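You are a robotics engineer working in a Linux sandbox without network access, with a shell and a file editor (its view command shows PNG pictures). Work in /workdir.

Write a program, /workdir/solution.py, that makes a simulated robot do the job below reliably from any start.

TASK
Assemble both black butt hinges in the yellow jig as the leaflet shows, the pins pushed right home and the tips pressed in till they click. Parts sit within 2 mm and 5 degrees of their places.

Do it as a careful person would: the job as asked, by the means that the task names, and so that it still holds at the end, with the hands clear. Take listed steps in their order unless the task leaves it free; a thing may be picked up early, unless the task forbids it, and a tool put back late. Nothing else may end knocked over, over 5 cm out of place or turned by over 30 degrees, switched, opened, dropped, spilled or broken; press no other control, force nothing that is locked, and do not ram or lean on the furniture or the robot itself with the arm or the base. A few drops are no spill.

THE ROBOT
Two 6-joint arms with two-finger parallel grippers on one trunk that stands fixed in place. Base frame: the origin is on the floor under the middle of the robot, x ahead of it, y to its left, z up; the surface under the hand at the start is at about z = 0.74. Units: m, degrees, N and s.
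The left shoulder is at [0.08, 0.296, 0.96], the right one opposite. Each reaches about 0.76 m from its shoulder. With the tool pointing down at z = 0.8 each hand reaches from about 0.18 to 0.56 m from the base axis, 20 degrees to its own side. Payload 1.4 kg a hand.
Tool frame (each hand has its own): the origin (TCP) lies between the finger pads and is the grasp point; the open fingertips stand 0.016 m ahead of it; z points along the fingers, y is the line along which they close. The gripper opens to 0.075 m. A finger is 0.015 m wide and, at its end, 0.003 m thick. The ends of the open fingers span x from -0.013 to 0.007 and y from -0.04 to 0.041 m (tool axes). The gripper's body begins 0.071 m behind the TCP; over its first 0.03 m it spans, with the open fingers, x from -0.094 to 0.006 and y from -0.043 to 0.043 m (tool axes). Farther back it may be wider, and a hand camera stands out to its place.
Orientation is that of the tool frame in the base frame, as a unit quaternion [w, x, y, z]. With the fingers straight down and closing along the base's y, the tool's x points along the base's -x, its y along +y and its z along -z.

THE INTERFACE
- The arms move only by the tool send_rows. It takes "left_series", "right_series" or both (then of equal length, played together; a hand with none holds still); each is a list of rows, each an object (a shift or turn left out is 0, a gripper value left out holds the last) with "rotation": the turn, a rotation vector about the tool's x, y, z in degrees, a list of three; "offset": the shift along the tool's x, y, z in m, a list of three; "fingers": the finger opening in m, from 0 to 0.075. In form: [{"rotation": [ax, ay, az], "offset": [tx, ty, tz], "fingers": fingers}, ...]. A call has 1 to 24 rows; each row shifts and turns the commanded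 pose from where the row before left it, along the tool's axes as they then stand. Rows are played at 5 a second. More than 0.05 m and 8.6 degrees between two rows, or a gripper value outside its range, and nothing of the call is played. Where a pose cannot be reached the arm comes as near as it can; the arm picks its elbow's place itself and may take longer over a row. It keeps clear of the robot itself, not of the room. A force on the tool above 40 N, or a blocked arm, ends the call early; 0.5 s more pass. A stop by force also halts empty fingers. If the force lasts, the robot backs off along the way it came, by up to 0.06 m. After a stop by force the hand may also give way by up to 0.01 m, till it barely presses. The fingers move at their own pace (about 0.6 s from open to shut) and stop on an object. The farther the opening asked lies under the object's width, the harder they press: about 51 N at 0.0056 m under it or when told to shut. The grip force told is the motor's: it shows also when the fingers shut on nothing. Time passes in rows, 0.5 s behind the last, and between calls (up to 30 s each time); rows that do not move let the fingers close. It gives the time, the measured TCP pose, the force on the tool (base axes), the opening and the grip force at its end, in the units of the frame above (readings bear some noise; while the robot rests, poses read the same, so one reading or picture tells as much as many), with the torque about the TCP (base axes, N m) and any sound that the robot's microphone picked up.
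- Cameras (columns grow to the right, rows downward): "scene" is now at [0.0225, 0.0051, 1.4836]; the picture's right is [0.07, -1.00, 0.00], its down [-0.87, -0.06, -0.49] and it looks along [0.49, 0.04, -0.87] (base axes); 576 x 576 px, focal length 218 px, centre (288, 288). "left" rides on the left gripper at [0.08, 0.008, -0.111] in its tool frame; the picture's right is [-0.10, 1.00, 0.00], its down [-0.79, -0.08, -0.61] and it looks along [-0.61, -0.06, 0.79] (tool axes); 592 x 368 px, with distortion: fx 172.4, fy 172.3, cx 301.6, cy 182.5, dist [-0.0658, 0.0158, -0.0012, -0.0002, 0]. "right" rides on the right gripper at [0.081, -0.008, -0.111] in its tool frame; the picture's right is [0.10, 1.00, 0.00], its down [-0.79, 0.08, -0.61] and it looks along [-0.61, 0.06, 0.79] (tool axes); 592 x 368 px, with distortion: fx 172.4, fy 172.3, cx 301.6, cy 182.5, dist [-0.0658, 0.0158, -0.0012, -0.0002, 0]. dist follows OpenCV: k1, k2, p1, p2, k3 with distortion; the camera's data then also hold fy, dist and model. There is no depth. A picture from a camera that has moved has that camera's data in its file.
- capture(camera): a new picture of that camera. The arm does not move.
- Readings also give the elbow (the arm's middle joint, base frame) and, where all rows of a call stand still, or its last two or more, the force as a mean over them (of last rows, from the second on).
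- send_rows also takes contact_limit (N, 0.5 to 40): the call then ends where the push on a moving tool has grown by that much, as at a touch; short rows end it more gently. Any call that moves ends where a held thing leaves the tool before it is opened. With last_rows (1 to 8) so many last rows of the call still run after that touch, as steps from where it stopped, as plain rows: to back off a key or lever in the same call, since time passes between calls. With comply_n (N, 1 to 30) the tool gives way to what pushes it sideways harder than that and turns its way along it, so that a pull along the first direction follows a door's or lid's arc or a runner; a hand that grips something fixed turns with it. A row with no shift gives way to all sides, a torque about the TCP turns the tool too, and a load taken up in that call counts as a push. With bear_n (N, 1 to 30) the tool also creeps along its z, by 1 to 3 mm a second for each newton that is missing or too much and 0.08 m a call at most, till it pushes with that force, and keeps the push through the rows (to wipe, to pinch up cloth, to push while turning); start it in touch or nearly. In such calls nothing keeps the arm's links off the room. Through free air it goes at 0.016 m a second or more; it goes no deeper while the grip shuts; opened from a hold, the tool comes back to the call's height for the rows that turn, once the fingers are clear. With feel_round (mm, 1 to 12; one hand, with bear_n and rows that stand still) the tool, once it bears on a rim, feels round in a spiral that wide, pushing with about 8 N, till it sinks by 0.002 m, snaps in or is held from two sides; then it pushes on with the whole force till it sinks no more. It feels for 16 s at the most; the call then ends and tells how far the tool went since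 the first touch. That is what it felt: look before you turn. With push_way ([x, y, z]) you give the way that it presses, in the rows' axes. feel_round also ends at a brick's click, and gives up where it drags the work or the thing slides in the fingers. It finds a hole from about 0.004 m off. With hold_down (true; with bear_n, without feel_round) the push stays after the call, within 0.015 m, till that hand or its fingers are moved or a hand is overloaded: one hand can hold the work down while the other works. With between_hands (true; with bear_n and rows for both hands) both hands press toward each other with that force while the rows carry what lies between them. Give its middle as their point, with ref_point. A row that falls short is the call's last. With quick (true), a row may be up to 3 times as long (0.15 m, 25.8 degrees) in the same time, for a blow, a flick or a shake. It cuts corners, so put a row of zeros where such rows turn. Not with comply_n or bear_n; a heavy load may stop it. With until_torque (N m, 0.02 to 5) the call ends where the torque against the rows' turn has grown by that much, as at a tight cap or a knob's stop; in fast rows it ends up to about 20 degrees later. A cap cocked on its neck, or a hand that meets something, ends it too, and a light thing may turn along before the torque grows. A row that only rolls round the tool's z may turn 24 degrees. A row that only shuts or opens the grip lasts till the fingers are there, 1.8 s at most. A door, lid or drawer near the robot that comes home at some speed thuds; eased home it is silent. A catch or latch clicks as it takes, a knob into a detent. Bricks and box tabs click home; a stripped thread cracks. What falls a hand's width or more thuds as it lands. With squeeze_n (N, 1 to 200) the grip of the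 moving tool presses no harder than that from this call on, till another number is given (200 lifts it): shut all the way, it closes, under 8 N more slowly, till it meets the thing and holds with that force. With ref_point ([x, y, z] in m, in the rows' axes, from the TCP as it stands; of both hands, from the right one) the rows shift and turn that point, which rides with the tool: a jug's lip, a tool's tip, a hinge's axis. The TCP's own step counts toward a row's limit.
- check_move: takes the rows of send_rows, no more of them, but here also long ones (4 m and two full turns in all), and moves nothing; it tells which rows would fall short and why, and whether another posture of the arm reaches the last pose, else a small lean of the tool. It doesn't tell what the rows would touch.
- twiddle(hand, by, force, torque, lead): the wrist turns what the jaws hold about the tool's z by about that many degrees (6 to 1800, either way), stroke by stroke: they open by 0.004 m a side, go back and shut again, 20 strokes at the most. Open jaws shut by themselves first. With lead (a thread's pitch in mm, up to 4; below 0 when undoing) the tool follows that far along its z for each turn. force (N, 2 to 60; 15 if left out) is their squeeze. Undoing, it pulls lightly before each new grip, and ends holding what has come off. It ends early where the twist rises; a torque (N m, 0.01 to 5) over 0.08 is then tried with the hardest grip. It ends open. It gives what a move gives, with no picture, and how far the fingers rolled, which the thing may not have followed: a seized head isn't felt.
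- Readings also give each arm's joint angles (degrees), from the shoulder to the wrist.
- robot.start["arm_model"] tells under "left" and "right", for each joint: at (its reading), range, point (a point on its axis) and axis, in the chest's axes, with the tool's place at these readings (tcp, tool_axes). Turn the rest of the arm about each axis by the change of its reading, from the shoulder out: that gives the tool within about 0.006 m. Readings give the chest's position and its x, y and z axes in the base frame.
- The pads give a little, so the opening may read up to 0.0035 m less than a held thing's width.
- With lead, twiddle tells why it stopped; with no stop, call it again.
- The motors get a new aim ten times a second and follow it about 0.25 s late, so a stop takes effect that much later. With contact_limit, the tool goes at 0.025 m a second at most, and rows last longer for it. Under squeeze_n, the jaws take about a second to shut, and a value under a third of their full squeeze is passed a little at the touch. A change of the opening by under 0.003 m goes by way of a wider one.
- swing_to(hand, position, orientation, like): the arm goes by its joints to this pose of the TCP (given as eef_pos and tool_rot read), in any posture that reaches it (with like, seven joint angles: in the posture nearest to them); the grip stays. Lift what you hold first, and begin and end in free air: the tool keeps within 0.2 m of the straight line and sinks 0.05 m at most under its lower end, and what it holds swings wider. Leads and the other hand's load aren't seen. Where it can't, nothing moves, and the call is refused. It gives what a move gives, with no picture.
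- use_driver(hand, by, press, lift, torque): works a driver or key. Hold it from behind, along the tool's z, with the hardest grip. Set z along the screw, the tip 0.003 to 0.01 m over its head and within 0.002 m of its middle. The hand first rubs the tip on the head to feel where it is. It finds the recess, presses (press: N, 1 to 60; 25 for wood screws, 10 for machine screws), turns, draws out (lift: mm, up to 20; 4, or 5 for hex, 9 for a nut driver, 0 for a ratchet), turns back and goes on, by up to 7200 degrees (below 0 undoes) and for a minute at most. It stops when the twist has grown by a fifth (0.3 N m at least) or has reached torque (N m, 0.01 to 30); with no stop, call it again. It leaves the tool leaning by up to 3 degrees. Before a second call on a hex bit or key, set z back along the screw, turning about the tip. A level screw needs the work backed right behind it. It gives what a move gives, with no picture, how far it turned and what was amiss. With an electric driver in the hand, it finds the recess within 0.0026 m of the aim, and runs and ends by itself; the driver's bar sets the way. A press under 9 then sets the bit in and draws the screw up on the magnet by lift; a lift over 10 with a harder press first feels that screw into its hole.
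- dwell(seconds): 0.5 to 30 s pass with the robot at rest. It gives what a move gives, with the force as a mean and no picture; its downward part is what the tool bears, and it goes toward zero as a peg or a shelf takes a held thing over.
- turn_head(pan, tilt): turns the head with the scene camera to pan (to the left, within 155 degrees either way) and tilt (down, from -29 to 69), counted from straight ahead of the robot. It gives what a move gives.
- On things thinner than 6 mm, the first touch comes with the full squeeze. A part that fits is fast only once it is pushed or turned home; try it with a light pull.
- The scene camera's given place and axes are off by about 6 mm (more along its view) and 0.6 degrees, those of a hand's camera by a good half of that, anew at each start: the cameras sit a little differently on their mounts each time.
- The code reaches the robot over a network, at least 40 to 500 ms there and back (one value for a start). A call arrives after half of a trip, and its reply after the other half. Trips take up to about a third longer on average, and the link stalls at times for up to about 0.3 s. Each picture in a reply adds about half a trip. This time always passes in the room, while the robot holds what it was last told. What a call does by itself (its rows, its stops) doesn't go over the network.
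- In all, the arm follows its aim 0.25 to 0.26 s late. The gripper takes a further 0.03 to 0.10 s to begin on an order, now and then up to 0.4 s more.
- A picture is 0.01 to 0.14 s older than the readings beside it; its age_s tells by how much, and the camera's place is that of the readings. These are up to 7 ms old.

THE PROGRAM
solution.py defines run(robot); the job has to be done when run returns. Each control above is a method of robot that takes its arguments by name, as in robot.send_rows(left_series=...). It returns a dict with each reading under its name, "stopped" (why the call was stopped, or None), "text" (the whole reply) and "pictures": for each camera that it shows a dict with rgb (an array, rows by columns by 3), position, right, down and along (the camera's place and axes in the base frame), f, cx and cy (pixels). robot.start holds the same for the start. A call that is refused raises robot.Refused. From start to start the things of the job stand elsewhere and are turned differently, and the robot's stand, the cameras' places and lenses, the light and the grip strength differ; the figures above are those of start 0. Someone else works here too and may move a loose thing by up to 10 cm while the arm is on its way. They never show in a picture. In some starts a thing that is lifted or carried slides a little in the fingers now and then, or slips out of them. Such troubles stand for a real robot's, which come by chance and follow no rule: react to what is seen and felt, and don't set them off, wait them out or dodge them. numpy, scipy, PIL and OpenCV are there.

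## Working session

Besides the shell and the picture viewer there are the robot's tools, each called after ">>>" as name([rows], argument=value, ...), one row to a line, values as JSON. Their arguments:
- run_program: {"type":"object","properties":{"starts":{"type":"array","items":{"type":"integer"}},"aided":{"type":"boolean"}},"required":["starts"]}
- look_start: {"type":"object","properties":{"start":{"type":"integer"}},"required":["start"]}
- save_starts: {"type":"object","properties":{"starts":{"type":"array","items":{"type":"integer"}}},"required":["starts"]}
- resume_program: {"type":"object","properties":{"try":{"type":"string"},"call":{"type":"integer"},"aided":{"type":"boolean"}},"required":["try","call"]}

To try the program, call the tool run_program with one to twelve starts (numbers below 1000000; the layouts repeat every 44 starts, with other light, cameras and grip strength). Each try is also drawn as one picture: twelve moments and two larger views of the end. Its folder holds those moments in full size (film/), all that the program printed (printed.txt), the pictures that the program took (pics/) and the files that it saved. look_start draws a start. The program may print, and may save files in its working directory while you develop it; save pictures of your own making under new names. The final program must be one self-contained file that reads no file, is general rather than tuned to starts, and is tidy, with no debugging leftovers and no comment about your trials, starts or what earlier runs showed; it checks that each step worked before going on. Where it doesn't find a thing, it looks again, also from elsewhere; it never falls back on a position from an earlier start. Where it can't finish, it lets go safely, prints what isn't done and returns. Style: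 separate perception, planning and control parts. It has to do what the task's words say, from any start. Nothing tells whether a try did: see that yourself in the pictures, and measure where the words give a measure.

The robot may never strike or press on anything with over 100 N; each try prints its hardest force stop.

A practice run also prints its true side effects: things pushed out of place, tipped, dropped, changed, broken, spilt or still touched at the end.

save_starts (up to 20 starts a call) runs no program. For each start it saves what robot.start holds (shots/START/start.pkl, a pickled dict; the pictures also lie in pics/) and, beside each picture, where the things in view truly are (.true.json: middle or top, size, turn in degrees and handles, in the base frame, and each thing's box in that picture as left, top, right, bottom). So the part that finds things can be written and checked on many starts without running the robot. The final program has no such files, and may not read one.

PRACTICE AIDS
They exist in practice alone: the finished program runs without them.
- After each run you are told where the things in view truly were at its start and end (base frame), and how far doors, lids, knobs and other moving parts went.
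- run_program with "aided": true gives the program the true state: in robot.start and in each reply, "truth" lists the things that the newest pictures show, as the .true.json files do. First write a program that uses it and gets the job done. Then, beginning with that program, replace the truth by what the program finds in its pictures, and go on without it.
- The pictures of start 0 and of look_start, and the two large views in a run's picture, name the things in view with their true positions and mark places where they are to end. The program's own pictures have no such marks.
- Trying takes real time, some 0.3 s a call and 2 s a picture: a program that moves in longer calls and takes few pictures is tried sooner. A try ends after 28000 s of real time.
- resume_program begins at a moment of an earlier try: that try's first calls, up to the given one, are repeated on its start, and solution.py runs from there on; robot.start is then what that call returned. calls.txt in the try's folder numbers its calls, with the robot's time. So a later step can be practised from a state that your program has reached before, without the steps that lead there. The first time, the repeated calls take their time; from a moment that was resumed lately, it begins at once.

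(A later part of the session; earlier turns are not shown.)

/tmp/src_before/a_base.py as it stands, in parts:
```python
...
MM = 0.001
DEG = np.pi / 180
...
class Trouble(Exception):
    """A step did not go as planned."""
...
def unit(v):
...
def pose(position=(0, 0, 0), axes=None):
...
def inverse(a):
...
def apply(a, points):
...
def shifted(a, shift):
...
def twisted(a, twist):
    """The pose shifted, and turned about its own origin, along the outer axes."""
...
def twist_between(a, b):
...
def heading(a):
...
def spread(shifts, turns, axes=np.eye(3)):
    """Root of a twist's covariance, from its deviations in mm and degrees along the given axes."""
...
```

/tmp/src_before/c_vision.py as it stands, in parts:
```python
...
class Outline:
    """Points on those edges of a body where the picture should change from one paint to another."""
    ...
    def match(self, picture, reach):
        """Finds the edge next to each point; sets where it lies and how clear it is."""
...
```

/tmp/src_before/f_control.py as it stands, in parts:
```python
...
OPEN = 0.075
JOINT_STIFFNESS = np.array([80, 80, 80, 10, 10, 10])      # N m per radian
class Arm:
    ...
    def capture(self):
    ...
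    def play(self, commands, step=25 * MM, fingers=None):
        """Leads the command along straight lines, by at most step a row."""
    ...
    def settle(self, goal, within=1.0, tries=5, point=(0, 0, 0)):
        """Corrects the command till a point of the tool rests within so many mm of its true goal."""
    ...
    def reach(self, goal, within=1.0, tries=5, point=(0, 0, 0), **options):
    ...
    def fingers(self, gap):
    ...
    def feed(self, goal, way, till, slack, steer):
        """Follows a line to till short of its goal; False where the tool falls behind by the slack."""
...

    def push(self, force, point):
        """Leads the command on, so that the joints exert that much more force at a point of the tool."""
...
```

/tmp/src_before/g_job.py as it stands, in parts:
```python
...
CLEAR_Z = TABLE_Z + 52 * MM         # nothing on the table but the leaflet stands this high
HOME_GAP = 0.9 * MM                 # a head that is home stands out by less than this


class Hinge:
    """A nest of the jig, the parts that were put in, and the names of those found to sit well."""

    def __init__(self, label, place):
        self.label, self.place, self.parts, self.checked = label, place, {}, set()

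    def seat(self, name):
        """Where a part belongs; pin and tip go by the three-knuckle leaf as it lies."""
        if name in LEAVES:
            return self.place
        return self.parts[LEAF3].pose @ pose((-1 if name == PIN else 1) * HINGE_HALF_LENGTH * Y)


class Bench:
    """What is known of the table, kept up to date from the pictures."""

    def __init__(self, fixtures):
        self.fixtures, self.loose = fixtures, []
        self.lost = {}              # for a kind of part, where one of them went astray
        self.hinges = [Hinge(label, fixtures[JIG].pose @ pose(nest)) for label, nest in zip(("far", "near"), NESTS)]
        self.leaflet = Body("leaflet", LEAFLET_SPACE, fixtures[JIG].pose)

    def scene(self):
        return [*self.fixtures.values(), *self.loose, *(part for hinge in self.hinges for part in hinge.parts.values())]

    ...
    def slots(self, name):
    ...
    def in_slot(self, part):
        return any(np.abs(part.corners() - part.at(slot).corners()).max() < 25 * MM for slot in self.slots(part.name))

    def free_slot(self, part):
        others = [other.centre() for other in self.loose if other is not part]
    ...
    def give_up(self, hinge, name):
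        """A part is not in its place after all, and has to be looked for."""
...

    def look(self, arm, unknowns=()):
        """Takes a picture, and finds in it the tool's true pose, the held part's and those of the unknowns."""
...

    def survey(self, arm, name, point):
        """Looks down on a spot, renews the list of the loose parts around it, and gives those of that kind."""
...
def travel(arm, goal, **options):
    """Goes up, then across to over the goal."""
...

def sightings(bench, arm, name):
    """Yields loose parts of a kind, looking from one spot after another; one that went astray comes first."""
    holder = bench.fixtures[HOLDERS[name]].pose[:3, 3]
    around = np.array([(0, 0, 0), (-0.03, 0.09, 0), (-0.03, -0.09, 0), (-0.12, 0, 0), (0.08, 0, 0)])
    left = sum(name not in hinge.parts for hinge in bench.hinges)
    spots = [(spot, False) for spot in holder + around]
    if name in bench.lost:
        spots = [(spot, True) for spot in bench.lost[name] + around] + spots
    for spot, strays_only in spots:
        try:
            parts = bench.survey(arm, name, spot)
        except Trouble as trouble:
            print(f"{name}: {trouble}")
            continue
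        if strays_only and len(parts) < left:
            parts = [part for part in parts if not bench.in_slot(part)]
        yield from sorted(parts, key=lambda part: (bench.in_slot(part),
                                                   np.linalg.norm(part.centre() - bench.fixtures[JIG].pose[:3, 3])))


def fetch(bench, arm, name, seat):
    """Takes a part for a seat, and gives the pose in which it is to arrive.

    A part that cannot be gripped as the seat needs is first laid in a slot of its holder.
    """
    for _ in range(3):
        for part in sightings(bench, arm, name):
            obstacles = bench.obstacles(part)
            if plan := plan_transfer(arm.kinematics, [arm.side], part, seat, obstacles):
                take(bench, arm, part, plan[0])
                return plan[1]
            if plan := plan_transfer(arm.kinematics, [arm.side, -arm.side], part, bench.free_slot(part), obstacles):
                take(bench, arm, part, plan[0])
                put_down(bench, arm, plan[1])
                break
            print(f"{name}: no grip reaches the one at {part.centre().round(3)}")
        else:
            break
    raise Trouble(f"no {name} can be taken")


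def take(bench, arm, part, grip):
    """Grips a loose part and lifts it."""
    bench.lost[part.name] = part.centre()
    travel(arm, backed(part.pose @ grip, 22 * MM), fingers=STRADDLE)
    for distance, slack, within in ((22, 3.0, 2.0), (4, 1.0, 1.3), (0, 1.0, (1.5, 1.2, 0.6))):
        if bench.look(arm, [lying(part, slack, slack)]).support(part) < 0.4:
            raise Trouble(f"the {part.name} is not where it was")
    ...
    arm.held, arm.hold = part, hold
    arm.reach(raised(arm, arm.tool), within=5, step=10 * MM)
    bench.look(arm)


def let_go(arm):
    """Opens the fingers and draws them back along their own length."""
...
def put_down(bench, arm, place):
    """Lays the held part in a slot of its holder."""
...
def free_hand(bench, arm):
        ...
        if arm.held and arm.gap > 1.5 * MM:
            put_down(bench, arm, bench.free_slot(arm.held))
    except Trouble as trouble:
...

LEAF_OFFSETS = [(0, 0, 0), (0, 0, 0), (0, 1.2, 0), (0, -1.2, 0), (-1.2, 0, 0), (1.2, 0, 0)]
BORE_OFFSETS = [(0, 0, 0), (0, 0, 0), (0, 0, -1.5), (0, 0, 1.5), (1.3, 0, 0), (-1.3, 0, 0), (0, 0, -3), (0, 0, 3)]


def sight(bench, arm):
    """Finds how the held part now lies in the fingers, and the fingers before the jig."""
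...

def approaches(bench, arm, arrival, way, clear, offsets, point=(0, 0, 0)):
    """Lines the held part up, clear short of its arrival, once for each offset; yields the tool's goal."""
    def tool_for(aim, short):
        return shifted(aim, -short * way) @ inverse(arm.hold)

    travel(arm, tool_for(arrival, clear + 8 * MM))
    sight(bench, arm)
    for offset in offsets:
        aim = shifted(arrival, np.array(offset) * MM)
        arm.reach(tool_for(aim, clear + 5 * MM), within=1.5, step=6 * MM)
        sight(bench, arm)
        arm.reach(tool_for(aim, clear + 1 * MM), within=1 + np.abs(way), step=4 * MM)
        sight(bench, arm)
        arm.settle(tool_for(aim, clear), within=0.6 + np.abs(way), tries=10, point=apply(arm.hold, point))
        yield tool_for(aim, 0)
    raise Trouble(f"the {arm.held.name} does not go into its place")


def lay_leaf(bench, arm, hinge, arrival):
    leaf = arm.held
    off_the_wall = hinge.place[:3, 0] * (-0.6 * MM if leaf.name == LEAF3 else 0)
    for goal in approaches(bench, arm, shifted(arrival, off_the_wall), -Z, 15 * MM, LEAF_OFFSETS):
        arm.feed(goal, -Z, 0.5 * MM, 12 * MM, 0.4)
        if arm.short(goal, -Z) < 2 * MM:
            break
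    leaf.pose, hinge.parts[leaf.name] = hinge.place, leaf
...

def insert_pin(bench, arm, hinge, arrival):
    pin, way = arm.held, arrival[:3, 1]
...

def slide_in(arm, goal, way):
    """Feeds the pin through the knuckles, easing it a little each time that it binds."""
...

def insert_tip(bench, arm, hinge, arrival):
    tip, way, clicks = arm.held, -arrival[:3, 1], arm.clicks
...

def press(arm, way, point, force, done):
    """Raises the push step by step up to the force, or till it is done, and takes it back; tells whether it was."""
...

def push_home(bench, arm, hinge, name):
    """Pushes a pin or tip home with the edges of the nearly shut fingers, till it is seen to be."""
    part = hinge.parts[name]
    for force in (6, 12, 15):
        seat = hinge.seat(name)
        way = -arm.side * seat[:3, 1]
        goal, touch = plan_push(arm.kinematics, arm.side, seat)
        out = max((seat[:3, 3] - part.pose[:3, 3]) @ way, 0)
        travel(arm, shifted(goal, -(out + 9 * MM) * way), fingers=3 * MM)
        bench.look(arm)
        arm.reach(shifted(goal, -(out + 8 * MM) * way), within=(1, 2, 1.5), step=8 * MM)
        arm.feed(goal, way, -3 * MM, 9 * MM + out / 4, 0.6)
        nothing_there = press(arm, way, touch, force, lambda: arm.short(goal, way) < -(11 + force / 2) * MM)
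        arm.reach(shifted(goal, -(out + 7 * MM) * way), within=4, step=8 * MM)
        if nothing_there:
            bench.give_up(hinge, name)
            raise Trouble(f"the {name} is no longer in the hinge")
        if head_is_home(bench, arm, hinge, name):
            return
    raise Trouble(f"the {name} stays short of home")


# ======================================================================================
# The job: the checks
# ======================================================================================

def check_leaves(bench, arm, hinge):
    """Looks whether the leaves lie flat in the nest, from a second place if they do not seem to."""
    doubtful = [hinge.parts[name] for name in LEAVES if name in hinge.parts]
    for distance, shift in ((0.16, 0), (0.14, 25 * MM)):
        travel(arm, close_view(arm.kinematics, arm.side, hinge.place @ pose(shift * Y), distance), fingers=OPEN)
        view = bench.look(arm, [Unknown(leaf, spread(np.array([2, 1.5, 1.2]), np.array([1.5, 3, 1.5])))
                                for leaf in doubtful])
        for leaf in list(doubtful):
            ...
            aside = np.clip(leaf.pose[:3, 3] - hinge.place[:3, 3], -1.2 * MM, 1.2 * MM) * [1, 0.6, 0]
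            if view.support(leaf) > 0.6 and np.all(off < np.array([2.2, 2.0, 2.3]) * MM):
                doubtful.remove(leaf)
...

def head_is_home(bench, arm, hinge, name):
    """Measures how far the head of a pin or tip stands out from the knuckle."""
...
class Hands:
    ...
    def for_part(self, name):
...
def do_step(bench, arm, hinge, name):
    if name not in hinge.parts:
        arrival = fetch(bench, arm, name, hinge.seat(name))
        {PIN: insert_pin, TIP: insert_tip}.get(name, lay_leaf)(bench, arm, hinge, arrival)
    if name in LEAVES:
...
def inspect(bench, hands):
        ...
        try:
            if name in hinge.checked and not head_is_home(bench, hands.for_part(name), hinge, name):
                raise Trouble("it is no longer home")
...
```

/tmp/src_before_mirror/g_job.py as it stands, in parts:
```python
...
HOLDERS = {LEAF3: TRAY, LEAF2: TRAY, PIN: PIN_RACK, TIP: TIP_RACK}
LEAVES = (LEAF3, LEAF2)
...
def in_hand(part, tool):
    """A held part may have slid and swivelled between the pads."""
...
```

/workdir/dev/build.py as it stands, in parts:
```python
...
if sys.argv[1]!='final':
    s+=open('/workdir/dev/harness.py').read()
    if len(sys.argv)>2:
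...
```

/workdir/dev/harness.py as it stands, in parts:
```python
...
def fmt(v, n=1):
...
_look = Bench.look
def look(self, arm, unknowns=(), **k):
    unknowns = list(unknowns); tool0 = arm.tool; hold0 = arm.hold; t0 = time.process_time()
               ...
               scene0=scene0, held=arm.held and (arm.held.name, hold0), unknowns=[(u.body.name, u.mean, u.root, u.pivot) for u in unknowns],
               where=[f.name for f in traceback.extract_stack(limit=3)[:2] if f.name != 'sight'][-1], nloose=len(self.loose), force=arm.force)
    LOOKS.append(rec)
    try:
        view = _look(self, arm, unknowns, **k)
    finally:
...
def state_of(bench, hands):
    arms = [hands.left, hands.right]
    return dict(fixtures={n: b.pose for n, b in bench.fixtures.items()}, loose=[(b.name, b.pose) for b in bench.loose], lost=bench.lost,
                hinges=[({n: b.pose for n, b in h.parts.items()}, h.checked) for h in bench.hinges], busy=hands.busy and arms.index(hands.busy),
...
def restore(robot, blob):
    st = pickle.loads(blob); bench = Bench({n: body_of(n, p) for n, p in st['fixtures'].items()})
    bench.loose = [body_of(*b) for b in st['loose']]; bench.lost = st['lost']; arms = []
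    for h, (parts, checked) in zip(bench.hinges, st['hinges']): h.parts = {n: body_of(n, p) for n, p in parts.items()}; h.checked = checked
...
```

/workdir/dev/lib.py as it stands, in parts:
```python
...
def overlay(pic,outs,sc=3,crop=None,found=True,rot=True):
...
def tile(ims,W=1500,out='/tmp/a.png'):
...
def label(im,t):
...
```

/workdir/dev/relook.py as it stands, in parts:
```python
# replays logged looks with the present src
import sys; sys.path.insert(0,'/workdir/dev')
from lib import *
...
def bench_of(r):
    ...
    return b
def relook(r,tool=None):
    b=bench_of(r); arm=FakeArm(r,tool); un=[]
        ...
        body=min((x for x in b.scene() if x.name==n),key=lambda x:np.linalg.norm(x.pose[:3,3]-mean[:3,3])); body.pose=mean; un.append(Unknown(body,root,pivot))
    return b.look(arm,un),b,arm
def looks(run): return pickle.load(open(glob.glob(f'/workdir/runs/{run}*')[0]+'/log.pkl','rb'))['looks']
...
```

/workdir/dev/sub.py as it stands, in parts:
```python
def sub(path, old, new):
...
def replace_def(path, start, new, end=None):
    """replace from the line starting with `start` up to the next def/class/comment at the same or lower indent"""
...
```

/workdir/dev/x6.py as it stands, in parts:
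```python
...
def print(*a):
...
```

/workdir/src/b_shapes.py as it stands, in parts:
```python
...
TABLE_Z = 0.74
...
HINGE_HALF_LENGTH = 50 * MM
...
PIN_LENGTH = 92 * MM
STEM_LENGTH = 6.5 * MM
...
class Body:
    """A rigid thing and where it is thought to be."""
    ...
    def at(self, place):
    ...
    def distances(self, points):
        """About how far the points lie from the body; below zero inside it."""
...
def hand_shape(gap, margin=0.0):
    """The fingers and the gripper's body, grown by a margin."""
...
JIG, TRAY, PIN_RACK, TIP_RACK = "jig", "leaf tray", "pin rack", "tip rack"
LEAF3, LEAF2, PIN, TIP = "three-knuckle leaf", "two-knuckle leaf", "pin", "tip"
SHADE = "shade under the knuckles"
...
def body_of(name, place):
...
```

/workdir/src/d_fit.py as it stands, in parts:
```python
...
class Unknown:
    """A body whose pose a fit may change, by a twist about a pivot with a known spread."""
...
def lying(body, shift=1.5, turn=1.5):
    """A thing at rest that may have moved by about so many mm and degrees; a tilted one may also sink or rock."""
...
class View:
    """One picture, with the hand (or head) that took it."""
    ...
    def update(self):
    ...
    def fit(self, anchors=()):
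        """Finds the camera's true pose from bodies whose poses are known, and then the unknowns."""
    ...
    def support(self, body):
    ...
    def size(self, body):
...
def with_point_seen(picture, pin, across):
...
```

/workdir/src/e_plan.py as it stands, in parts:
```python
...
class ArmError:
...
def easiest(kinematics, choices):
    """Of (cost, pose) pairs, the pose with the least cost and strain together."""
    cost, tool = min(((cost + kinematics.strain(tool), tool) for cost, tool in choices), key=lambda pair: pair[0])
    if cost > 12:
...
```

```bash
cd /workdir && cat > /tmp/ed2.py <<'EOF'
import sys; sys.path.insert(0,'/workdir/dev')
from sub import *
J='src/g_job.py'
sub(J,'''HOME_GAP = 0.9 * MM                 # a head that is home stands out by less than this
''','''PUSHES = {PIN: 9, TIP: 15}          # N that bring a head home
''')
replace_def(J,'class Hinge:','''
class Hinge:
    """A nest of the jig, the parts that were put in, and the names of those found to sit well."""

    def __init__(self, label, place):
        self.label, self.place, self.parts, self.checked = label, place, {}, set()

    def seat(self, name):
        """Where a part belongs; all go by the three-knuckle leaf as it lies."""
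        if name == LEAF3:
            return self.place
        along = {LEAF2: 0, PIN: -HINGE_HALF_LENGTH, TIP: HINGE_HALF_LENGTH}[name]
        return self.parts[LEAF3].pose @ pose(along * Y)

    def bodies(self):
        return [*self.parts.values(), *([body_of(SHADE, self.place)] if LEAF2 in self.parts else [])]
''')
sub(J,'''        self.lost = {}              # for a kind of part, where one of them went astray
''','''        self.lost = {}              # for a kind of part, where one of them went astray
        self.taken_from = None      # where the last part was picked up
''')
sub(J,'''*(part for hinge in self.hinges for part in hinge.parts.values())]''','''*(body for hinge in self.hinges for body in hinge.bodies())]''')
sub(J,'''.max() < 25 * MM for slot in self.slots(part.name))''','''.max() < 6 * MM for slot in self.slots(part.name))''')
replace_def(J,'    def free_slot(','''
    def free_slot(self, part, near):
        """A slot with no other part in it; of two, the one near a point."""
        def crowding(slot):
            centre = part.at(slot).centre()
            room = min([np.linalg.norm(centre - other.centre()) for other in self.loose if other is not part] + [0.04])
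            return 0.1 * np.linalg.norm(centre - near) - room

        return min(self.slots(part.name), key=crowding)
''')
replace_def(J,'    def look(','''
    def look(self, arm, spot, unknowns=(), firm=False):
        """Takes a picture, and finds in it the tool's true pose, the held part's and those of the unknowns.

        The fixture nearest to the spot tells where the camera is. With firm, the hold is taken as known.
        """
        picture, tool = arm.capture(), arm.tool
        root = np.linalg.cholesky(arm.error.predict(arm.angles, arm.travel)[1] + spread(0.7, 0.4) ** 2)
        anchor = min(self.fixtures.values(), key=lambda body: body.distances(spot[None])[0])
        held = [arm.held] if arm.held else []
        scene = [body for body in self.scene() if np.linalg.norm(body.pose[:3, 3] - tool[:3, 3]) < 0.42] + held
        hand, views = Body("hand", hand_shape(arm.gap, 1.0), tool), []
        for doubt in (1, 2, 3.5):
            moving = [copy.copy(unknown) for unknown in unknowns]
            for part in held:
                part.pose = tool @ arm.hold
                moving.append(Unknown(part, np.zeros((6, 6)), held=True) if firm else in_hand(part, tool, doubt))
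            view = View(picture, Unknown(hand.at(tool), doubt * root), arm.mount, scene, moving).fit([anchor])
            anchored = view.support(anchor) if view.size(anchor) > 20 else 1
            holding = view.support(arm.held) if held and not firm else 1
            if anchored > 0.4:
                views.append((2 * anchored + holding - 0.05 * doubt, view))
            if anchored > 0.55 and holding > 0.65:
                break
        if not views:
            raise Trouble(f"the {anchor.name} is not where the {arm.name} camera should see it")
        view = max(views, key=lambda pair: pair[0])[1]
        view.update()
        tool = view.carrier.body.pose
        arm.error.learn(arm.angles, arm.travel, twist_between(arm.reading, tool), view.covariance)
        if held and view.support(arm.held) > 0.4:
            arm.hold = inverse(tool) @ arm.held.pose
        return view
''')
replace_def(J,'    def survey(','''
    def survey(self, arm, name, spot):
        """Looks down on a spot, renews the list of the loose parts around it, and gives those of that kind.

        Where a part is out of its slot, a second picture from the side settles at which height it lies.
        """
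        names = LEAVES if name in LEAVES else (name,)
        spot = np.array([min(spot[0], self.fixtures[JIG].pose[0, 3] + 30 * MM), spot[1], TABLE_Z + 22 * MM])
        above = overhead(arm.kinematics, spot, 0.22)
        travel(arm, above, fingers=OPEN)
        self.loose = [part for part in self.loose
                      if part.name not in names or np.abs(part.centre() - spot).max() > 0.22]
        expected = [body_of(kind, slot) for kind in names for slot in self.slots(kind)
                    if np.abs(slot[:3, 3] - spot).max() < 0.22]
        view = self.look(arm, spot)
        candidates = [(merit, part) for merit, part in candidate_parts(view, names, spot, expected)
                      if self.leaflet.distances(part.centre()[None])[0] > -20 * MM]
        found = best_parts(view.picture, candidates)
        if strays := [part for part in found if not self.in_slot(part)]:
            aside = 70 * MM * unit(strays[0].pose[:3, 0] * [1, 1, 0])
            places = [shifted(above, sign * aside) for sign in (-1, 1)]
            travel(arm, easiest(arm.kinematics, [(0, place) for place in places if has_room(place, [self.leaflet])]))
            second = self.look(arm, spot)
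            found = best_parts(view.picture, [(merit + 1.5 * fitted_merit(second, part, 0.6, 1), part)
                                              for merit, part in candidates])
        self.loose += found
        return [part for part in found if part.name == name]
''')
replace_def(J,'def sightings(','''
def sightings(bench, arm, name):
    """Yields loose parts of a kind, looking from one spot after another; one that went astray comes first."""
    holder, jig = (bench.fixtures[kind].pose[:3, 3] for kind in (HOLDERS[name], JIG))
    around = np.array([(0, 0, 0), (-0.03, 0.09, 0), (-0.03, -0.09, 0), (-0.12, 0, 0), (0.08, 0, 0)])
    left = sum(name not in hinge.parts for hinge in bench.hinges)
    spots = [(spot, False) for spot in (*(holder + around), (holder + jig) / 2, jig)]
    if name in bench.lost:
        spots = [(spot, True) for spot in bench.lost[name] + around] + spots
    for spot, strays_only in spots:
        try:
            parts = bench.survey(arm, name, spot)
        except Trouble as trouble:
            print(f"{name}: {trouble}")
            continue
        if strays_only and len(parts) < left:
            parts = [part for part in parts if not bench.in_slot(part)]
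        yield from sorted(parts, key=lambda part: (bench.in_slot(part), np.linalg.norm(part.centre() - jig)))
''')
replace_def(J,'def fetch(','''
def fetch(bench, arm, name, seat):
    """Takes a part for a seat, and gives the grip and the pose in which the part is to arrive.

    A part that cannot be gripped as the seat needs is first laid in a slot of its holder.
    """
    for _ in range(3):
        for part in sightings(bench, arm, name):
            obstacles, slot = bench.obstacles(part), bench.free_slot(part, part.centre())
            if plan := plan_transfer(arm.kinematics, [arm.side], part, seat, obstacles):
                take(bench, arm, part, plan[0])
                return plan
            if plan := plan_transfer(arm.kinematics, [arm.side, -arm.side], part, slot, obstacles):
                take(bench, arm, part, plan[0])
                put_down(bench, arm, plan[1])
                break
            print(f"{name}: no grip reaches the one at {part.centre().round(3)}")
        else:
            break
    raise Trouble(f"no {name} can be taken")
''')
sub(J,'''    bench.lost[part.name] = part.centre()
    travel(arm, backed''','''    spot = bench.lost[part.name] = bench.taken_from = part.centre()
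    travel(arm, backed''')
sub(J,'''bench.look(arm, [lying(part, slack, slack)]).support(part) < 0.4:''','''bench.look(arm, spot, [lying(part, slack, slack)]).support(part) < 0.3:''')
sub(J,'''step=10 * MM)
    bench.look(arm)''','''step=10 * MM)
    bench.look(arm, spot)''')
sub(J,'''        bench.look(arm)
        arm.reach(shifted(place, 10''','''        bench.look(arm, place[:3, 3])
        arm.reach(shifted(place, 10''')
sub(J,'''bench.free_slot(arm.held))''','''bench.free_slot(arm.held, bench.taken_from))''')
sub(J,'''LEAF_OFFSETS = [(0, 0, 0), (0, 0, 0), (0, 1.2, 0), (0, -1.2, 0), (-1.2, 0, 0), (1.2, 0, 0)]
BORE_OFFSETS = [(0, 0, 0), (0, 0, 0), (0, 0, -1.5), (0, 0, 1.5), (1.3, 0, 0), (-1.3, 0, 0), (0, 0, -3), (0, 0, 3)]
''','''LEAF_OFFSETS = [(0, 0, 0), (0, 1.2, 0), (0, -1.2, 0), (-1.2, 0, 0), (1.2, 0, 0)]
BORE_OFFSETS = [(0, 0, 0), (0, 0, 0), (0, 0, -1.5), (0, 0, 1.5), (1.3, 0, 0), (-1.3, 0, 0)]
''')
replace_def(J,'def sight(','''
def sight(bench, arm, spot, firm=False):
    """Finds how the held part now lies in the fingers, and the fingers before the jig."""
    view, part = bench.look(arm, spot, firm=firm), arm.held
    if view.support(part) < 0.35 and part.name in LEAVES:
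        raise Trouble(f"the {part.name} has shifted in the fingers")
    if part.name == PIN:
        tool = view.carrier.body.pose
        arm.hold = inverse(tool) @ with_point_seen(view.picture, part, tool[:3, 1])
''')
replace_def(J,'def approaches(','''
def approaches(bench, arm, arrival, way, clear, offsets, point=(0, 0, 0)):
    """Lines the held part up, clear short of its arrival, once for each offset; yields the tool's goal."""
    def tool_for(aim, short):
        return shifted(aim, -short * way) @ inverse(arm.hold)

    spot = arrival[:3, 3]
    firm = arm.held.name == TIP     # low over the yellow jig, a tip's own outline is too faint to go by
    for offset in offsets:
        aim = shifted(arrival, np.array(offset) * MM)
        travel(arm, tool_for(aim, clear + 8 * MM))
        sight(bench, arm, spot)
        arm.reach(tool_for(aim, clear + 5 * MM), within=1.5, step=6 * MM)
        sight(bench, arm, spot, firm)
        arm.reach(tool_for(aim, clear + 1 * MM), within=1 + np.abs(way), step=4 * MM)
        for _ in range(3):
            sight(bench, arm, spot, firm)
            before = arm.command
            arm.settle(tool_for(aim, clear), within=0.7 + 1.5 * np.abs(way), tries=8, point=apply(arm.hold, point))
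            if np.linalg.norm(twist_between(before, arm.command)[:3]) < 1.5 * MM:
                break
        yield tool_for(aim, 0)
        arm.reach(tool_for(aim, clear + 5 * MM), within=3, step=6 * MM)
    raise Trouble(f"the {arm.held.name} does not go into its place")
''')
replace_def(J,'def lay_leaf(','''
def lay_leaf(bench, arm, hinge, grip, arrival):
    leaf = arm.held
    off_the_wall = hinge.place[:3, 0] * (-0.6 if leaf.name == LEAF3 else -0.3) * MM
    for goal in approaches(bench, arm, shifted(arrival, off_the_wall), -Z, 15 * MM, LEAF_OFFSETS):
        arm.feed(goal, -Z, 0.5 * MM, 9 * MM, 0.4)
        if arm.short(goal, -Z) > 2 * MM and arm.sway(goal, -Z, hinge.place[:3, 1]):
            arm.feed(goal, -Z, 0.5 * MM, 9 * MM, 0.2)
        if arm.short(goal, -Z) < 2 * MM:
            break
    leaf.pose, hinge.parts[leaf.name] = hinge.seat(leaf.name), leaf
    let_go(arm)
''')
replace_def(J,'def insert_pin(','''
def insert_pin(bench, arm, hinge, grip, arrival):
    """Leads the pin halfway in, takes a new grip farther out on its head, and pushes it home."""
    pin, way = arm.held, arrival[:3, 1]
    for goal in approaches(bench, arm, arrival, way, PIN_LENGTH + 2 * MM, BORE_OFFSETS, PIN_LENGTH * Y):
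        if arm.feed(goal, way, PIN_LENGTH - 9 * MM, 13 * MM, 0.5):
            break
    try:
        slide_in(arm, goal, way, 52 * MM)
        pin.pose = shifted(arrival, -arm.short(goal, way) * way)
        goal = shifted(arrival @ grip, -3.5 * MM * way - 0.4 * MM * Z)
        grip_anew(bench, arm, hinge, inverse(arrival) @ goal)
        slide_in(arm, goal, way, 4 * MM)
        arm.press(goal, way, arm.hold[:3, 3], PUSHES[PIN])
    except Trouble:
        if arm.gap > 1.5 * MM and arm.held:
            hinge.checked -= set(LEAVES)
            arm.reach(shifted(goal, -(PIN_LENGTH + 10 * MM) * way), within=5, step=6 * MM)
        if arm.held and (arm.gap > 1.5 * MM or arm.short(goal, way) > PIN_LENGTH - 20 * MM):
            raise
    pin.pose, hinge.parts[PIN] = shifted(arrival, -max(arm.short(goal, way), 0) * way), pin
    let_go(arm)


def grip_anew(bench, arm, hinge, grip):
    """Lets the half-inserted pin settle in its bore, so that the fingers do not lever the hinge."""
    pin, arm.held = arm.held, None
    hinge.parts[PIN] = pin
    arm.fingers(STRADDLE)
    arm.reach(pin.pose @ grip, within=2, step=5 * MM)
    bench.look(arm, pin.pose[:3, 3], [Unknown(pin, spread(np.array([0.2, 2, 0.2]), 0.05))])
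    arm.reach(pin.pose @ grip, within=(0.8, 1.5, 0.8), tries=8, step=5 * MM)
    arm.fingers(0.0)
    if arm.gap < 8 * MM:
        raise Trouble("the fingers did not close on the pin")
    arm.held, arm.hold = hinge.parts.pop(PIN), inverse(grip)
''')
replace_def(J,'def slide_in(','''
def slide_in(arm, goal, way, till):
    """Feeds the pin through the knuckles, easing it a little each time that it binds."""
    for nudge in ((0, 0, 0), (0, 0, -3), (3, 0, 3), (-6, 0, 0), (3, 0, 3), (0, 0, -3)):
        if any(nudge):
            arm.play([shifted(arm.command, np.array(nudge) * MM - 20 * MM * way)], step=5 * MM)
        if arm.feed(goal, way, till, 20 * MM, 0.4) or arm.short(goal, way) < till + 4 * MM:
            return
    raise Trouble("the pin jams in the knuckles")
''')
replace_def(J,'def insert_tip(','''
def insert_tip(bench, arm, hinge, grip, arrival):
    """Presses the tip in till it clicks, or till it holds against a light pull."""
    tip, way, clicks = arm.held, -arrival[:3, 1], arm.clicks
    for goal in approaches(bench, arm, arrival, way, STEM_LENGTH + 3 * MM, BORE_OFFSETS[:4], -STEM_LENGTH * Y):
        arm.feed(goal, way, 2 * MM, 9 * MM, 0.5)
        arm.press(goal, way, arm.hold[:3, 3], PUSHES[TIP])
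        if arm.clicks > clicks or not arm.feed(shifted(goal, -8 * MM * way), -way, 0, 21 * MM, 0.3):
            break
    tip.pose, hinge.parts[TIP] = arrival, tip
    let_go(arm)
''')
replace_def(J,'def press(','')
replace_def(J,'def push_home(','''
def push_home(bench, arm, hinge, name):
    """Sees whether a pin or tip is home, and while it is not, pushes it with the edges of the nearly shut fingers."""
    part, limit = hinge.parts[name], {PIN: 0.7 * MM, TIP: 0.2 * MM}[name]
    for push in range(4):
        if part.name == TIP or standing_out(hinge, name) < 10 * MM:
            if measure_head(bench, arm, hinge, name) < limit + push * 0.3 * MM:
                return
        if push == 3:
            raise Trouble(f"the {name} stays short of home")
        seat, out = hinge.seat(name), standing_out(hinge, name)
        way = -arm.side * seat[:3, 1]
        goal, touch = plan_push(arm.kinematics, arm.side, seat)
        travel(arm, shifted(goal, -(out + 9 * MM) * way), fingers=3 * MM)
        bench.look(arm, seat[:3, 3])
        arm.reach(shifted(goal, -(out + 8 * MM) * way), within=(1, 2, 1.5), step=8 * MM)
        arm.feed(goal, way, -3 * MM, 9 * MM + out / 4, 0.6)
        met = arm.press(goal, way, touch, PUSHES[name], rock=3 * MM if push or name == TIP else 0)
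        arm.reach(shifted(goal, -(out + 7 * MM) * way), within=4, step=8 * MM)
        part.pose = seat
        if not met:
            bench.give_up(hinge, name)
            raise Trouble(f"the {name} is no longer in the hinge")


def standing_out(hinge, name):
    """How far a pin or tip is thought to stand out from its seat."""
    return np.linalg.norm(hinge.parts[name].pose[:3, 3] - hinge.seat(name)[:3, 3])
''')
sub(J,'''view = bench.look(arm, [Unknown(leaf, spread(np.array([2, 1.5, 1.2]), np.array([1.5, 3, 1.5])))
                                for leaf in doubtful])''','''view = bench.look(arm, hinge.place[:3, 3],
                          [Unknown(leaf, spread(np.array([2, 1.5, 1.2]), np.array([1.5, 3, 1.5]))) for leaf in doubtful])''')
sub(J,'''view.support(leaf) > 0.6 and np.all(off < np.array([2.2, 2.0, 2.3]) * MM)''','''view.support(leaf) > 0.45 and np.all(off < np.array([2.6, 2.4, 3.0]) * MM)''')
replace_def(J,'def head_is_home(','''
def measure_head(bench, arm, hinge, name):
    """How far the head of a pin or tip stands out from the end of its nest."""
    outward = arm.side * hinge.place[:3, 1]
    end = shifted(hinge.seat(name), -((hinge.parts[LEAF3].pose - hinge.place)[:3, 3] @ outward) * outward)
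    travel(arm, close_view(arm.kinematics, arm.side, shifted(end, 30 * MM * outward), 0.125), fingers=OPEN)
    gap = head_gap(bench.look(arm, end[:3, 3]).picture, end[:3, 3], outward)
    if gap < -3 * MM:
        raise Trouble("the hinge has moved in its nest")
    hinge.parts[name].pose = shifted(hinge.seat(name), max(gap, 0) * outward)
    return gap
''')
sub(J,'''        arrival = fetch(bench, arm, name, hinge.seat(name))
        {PIN: insert_pin, TIP: insert_tip}.get(name, lay_leaf)(bench, arm, hinge, arrival)''','''        grip, arrival = fetch(bench, arm, name, hinge.seat(name))
        {PIN: insert_pin, TIP: insert_tip}.get(name, lay_leaf)(bench, arm, hinge, grip, arrival)''')
sub(J,'''not head_is_home(bench, hands.for_part(name), hinge, name):''','''measure_head(bench, hands.for_part(name), hinge, name) > 2 * MM:''')
C='src/f_control.py'
replace_def(C,'    def push(','''
    def loaded(self, force, point):
        """The command at which the joints exert that much more force at a point of the tool."""
        tool, jacobian = self.kinematics.forward(self.angles)
        torques = jacobian.T @ np.r_[force, np.cross(tool[:3, :3] @ point, force)]
        angles = self.kinematics.solve(self.command, self.angles)
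        if angles is None:
            raise Trouble(f"the {self.name} arm cannot push any harder there")
        before, after = (self.kinematics.forward(angles + share * torques / JOINT_STIFFNESS)[0] for share in (0, 1))
        return twisted(self.command, twist_between(before, after))

    def press(self, goal, way, point, force, rock=0.0):
        """Raises the push step by step to a force, and takes it back; False where nothing held against it."""
        commands, met = [self.command], True
        while met and 3 * len(commands) <= force:
            commands.append(self.loaded(3 * way, point))
            self.play(commands[-1:], step=5 * MM)
            met = self.short(goal, way) > -(9 + 1.5 * len(commands)) * MM
        if met and rock:
            across = np.cross(way, Z)
            self.play([shifted(commands[-1], rock * side) for side in (-Z, Z, 2 * across, -2 * across, 0 * Z)], step=3 * MM)
        self.play(commands[-2::-1], step=8 * MM)
        return met

    def sway(self, goal, way, across):
        """Slides what bears on an edge a little to either side; True once it has sunk past the edge."""
        start, short = self.command, self.short(goal, way)
        for side in np.array([1, -1]) * np.copysign(1, self.short(goal, across)):
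            for _ in range(9):
                if self.short(goal, side * across) < -2.5 * MM or self.short(goal, way) < short - 1.5 * MM:
                    break
                self.play([self.loaded(0.8 * side * across, np.zeros(3))], step=2 * MM)
        self.play([start], step=4 * MM)
        return self.short(goal, way) < short - 1.5 * MM
''')
sub('src/e_plan.py','''    cost, tool = min(((cost + kinematics.strain(tool), tool) for cost, tool in choices), key=lambda pair: pair[0])''',
'''    cost, tool = min(((cost + kinematics.strain(tool), tool) for cost, tool in choices), key=lambda pair: pair[0],
                     default=(np.inf, None))''')
# harness
H='dev/harness.py'
sub(H,'def look(self, arm, unknowns=(), **k):','def look(self, arm, spot, unknowns=(), **k):')
sub(H,'view = _look(self, arm, unknowns, **k)','view = _look(self, arm, spot, unknowns, **k)')
sub(H,"nloose=len(self.loose), force=arm.force)","nloose=len(self.loose), force=arm.force, spot=spot, firm=k.get('firm', False))")
sub(H,"lost=bench.lost,","lost=bench.lost, taken=bench.taken_from,")
sub(H,"bench.lost = st['lost'];","bench.lost = st['lost']; bench.taken_from = st.get('taken');")
sub('dev/relook.py',"return b.look(arm,un),b,arm","return b.look(arm,r.get('spot',r['tool0'][:3,3]) if spot is None else spot,un,firm=r.get('firm',False)),b,arm")
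sub('dev/relook.py',"def relook(r,tool=None):","def relook(r,tool=None,spot=None):")
EOF
python3 /tmp/ed2.py && cat > dev/t_survey.py <<'EOF'
import sys; sys.path.insert(0,'/workdir/dev')
from relook import *
for run in sys.argv[1:]:
    L=looks(run); n=0
    for i,r in enumerate(L):
        if r['where']!='survey' or 'tool' not in r: continue
        n+=1
        if n>14: break
        b=bench_of(r); cam=(r['tool0']@r['mount'])[:3,3]
        hold=min((TRAY,PIN_RACK,TIP_RACK),key=lambda k:np.linalg.norm(b.fixtures[k].pose[:2,3]-cam[:2]+[0.03,0]))
        names={TRAY:LEAVES,PIN_RACK:(PIN,),TIP_RACK:(TIP,)}[hold]; spot=b.fixtures[hold].pose[:3,3]+0.022*Z
        r=dict(r); r['scene0']=[x for k,x in enumerate(r['scene0']) if x[0] not in names or not 4<=k<4+r['nloose']]
        t0=time.time()
        try: view,b,arm=relook(r,spot=spot)
        except Trouble as t: print(run,i,t); continue
        ex=[body_of(k,s) for k in names for s in b.slots(k)]
        c=candidate_parts(view,names,spot,ex); found=best_parts(view.picture,c)
        print(run,i,hold,len(c),f'{time.time()-t0:.1f}s',' | '.join(f"{p.name[:3]}{'*' if any(p is e for e in ex) else ''} {[m for m,q in c if q is p][0]:.1f} {fmt(p.centre()*1000,0)} {heading(p.pose)/DEG:.0f} {'S' if b.in_slot(p) else 'stray'}" for p in found))
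EOF
python3 dev/t_survey.py 018_start0 018_start1 017_start0 017_start1
```

```text
018_start0 0 tip rack 0 0.8s 
018_start0 9 tip rack 0 0.6s 
018_start0 21 pin rack 8 1.2s pin* 33.0 [477 -330 764] -0 S | pin* 24.6 [429 -330 764] 1 S
018_start0 33 tip rack 6 0.8s tip* 11.5 [307 282 763] -0 S | tip* 3.3 [308 227 763] 2 S
018_start0 42 tip rack 1 0.8s tip* 2.0 [308 228 763] 7 S
018_start0 43 tip rack 1 0.8s tip* 4.0 [308 228 763] 5 S
018_start0 44 tip rack 3 0.9s tip* 2.0 [309 228 763] 1 S | tip 1.0 [296 230 754] -164 stray
018_start0 45 tip rack 8 0.8s tip 2.9 [297 233 754] -7 stray | tip 1.7 [307 228 764] 8 S
018_start0 46 tip rack 8 0.7s tip 3.4 [297 232 754] -5 stray | tip* 1.9 [309 228 763] 1 S
018_start0 49 tip rack 2 0.7s tip* 6.4 [307 229 763] 6 S
018_start0 50 tip rack 2 0.8s tip 0.9 [307 228 763] 15 S
018_start0 51 tip rack 3 0.8s tip 6.0 [297 232 754] -5 stray | tip* 2.0 [310 229 763] 0 S
018_start0 52 tip rack 4 0.8s tip 3.7 [297 232 754] -5 stray | tip* 1.7 [309 228 763] 2 S
018_start0 55 leaf tray 16 1.6s thr* 57.8 [481 380 761] 1 S | two* 45.7 [404 379 761] 0 S | thr 3.6 [501 380 761] -179 stray
018_start1 0 tip rack 0 0.6s 
018_start1 9 tip rack 0 0.3s 
018_start1 21 tip rack 0 0.3s 
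018_start1 35 pin rack 11 1.1s pin* 36.6 [439 -430 764] 2 S | pin* 36.4 [487 -430 764] 1 S
018_start1 39 pin rack 3 1.0s pin* 22.1 [485 -430 764] 1 S
018_start1 40 pin rack 0 1.0s 
018_start1 41 pin rack 6 0.8s pin 20.4 [425 -432 751] 3 stray | pin 6.4 [496 -415 752] -1 stray
018_start1 45 pin rack 6 1.2s pin* 22.2 [487 -430 764] 1 S | pin 2.1 [424 -434 752] 3 stray
018_start1 53 pin rack 3 1.1s pin 9.3 [424 -434 753] 4 stray | pin 2.5 [484 -413 761] 8 stray
018_start1 85 tip rack 0 0.3s 
018_start1 94 tip rack 0 0.4s 
018_start1 110 tip rack 0 0.3s 
018_start1 120 tip rack 0 0.4s 
018_start1 132 tip rack 0 0.2s 
017_start0 0 tip rack 0 0.6s 
017_start0 10 tip rack 0 0.3s 
017_start0 18 tip rack 0 0.2s 
017_start0 34 tip rack 0 0.2s 
017_start1 0 tip rack 0 0.4s 
017_start1 4 tip rack 0 0.2s 
017_start1 5 tip rack 0 0.4s 
017_start1 15 tip rack 0 0.4s 
017_start1 25 pin rack 13 1.5s pin* 36.7 [439 -431 764] 1 S | pin* 21.1 [487 -430 764] 1 S
017_start1 29 pin rack 8 1.6s pin* 55.6 [439 -431 764] 0 S | pin 13.1 [500 -375 752] -1 stray
017_start1 32 pin rack 7 1.4s pin* 34.9 [439 -431 764] 1 S | pin 0.9 [500 -375 752] 1 strayTraceback (most recent call last):
  File "/workdir/dev/t_survey.py", line 12, in <module>
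    r=dict(r); r['scene0']=[x for k,x in enumerate(r['scene0']) if x[0] not in names or not 4<=k<4+r['nloose']]
                                                                                                   ~^^^^^^^^^^
KeyError: 'nloose'
```

```bash
cd /workdir && python3 - <<'EOF'
import re
s=open('dev/t_survey.py').read()
s=s.replace("cam[:2]+[0.03,0]","cam[:2]-[0.02,0]").replace("r['nloose']","r.get('nloose',9)")
s=s.replace("for run in sys.argv[1:]:\n    L=looks(run); n=0","ims=[]\nfor run in sys.argv[1:]:\n    run,_,ids=run.partition(':'); ids=[int(x) for x in ids.split(',') if x]; L=looks(run); n=0")
s=s.replace("'tool' not in r: continue","'tool' not in r or (ids and i not in ids): continue")
s+='''        if ids:
            outs=[Outline(view.picture,p,view.scene+[p]) for p in [*found,*[e for e in ex if e not in found],b.fixtures[hold]]]
            for o in outs: o.match(view.picture,2)
            print('   ',[f'{o.support(view.picture):.2f}/{o.weight.sum():.0f}' for o in outs])
            ims.append(label(overlay(view.picture,outs,4),f'{run} L{i}'))
if ims: tile(ims)
'''
open('dev/t_survey.py','w').write(s)
EOF
python3 dev/t_survey.py 018_start0:33 018_start1:41,53 017_start1:32
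```

```text
018_start0 33 tip rack 6 1.1s tip* 11.5 [307 282 763] -0 S | tip* 3.3 [308 227 763] 2 S
    ['0.87/16', '0.56/15', '0.91/66']
018_start1 41 pin rack 6 1.0s pin 20.4 [425 -432 751] 3 stray | pin 6.4 [496 -415 752] -1 stray
    ['0.81/65', '0.64/43', '0.12/68', '0.53/31', '0.87/112']
018_start1 53 pin rack 3 1.4s pin 9.3 [424 -434 753] 4 stray | pin 2.5 [484 -413 761] 8 stray
    ['0.54/59', '0.47/52', '0.06/62', '0.26/52', '0.72/129']
017_start1 32 pin rack 7 1.1s pin* 34.9 [439 -431 764] 1 S | pin 0.9 [500 -375 752] 1 stray
    ['0.76/60', '0.47/46', '0.17/42', '0.86/127']
```

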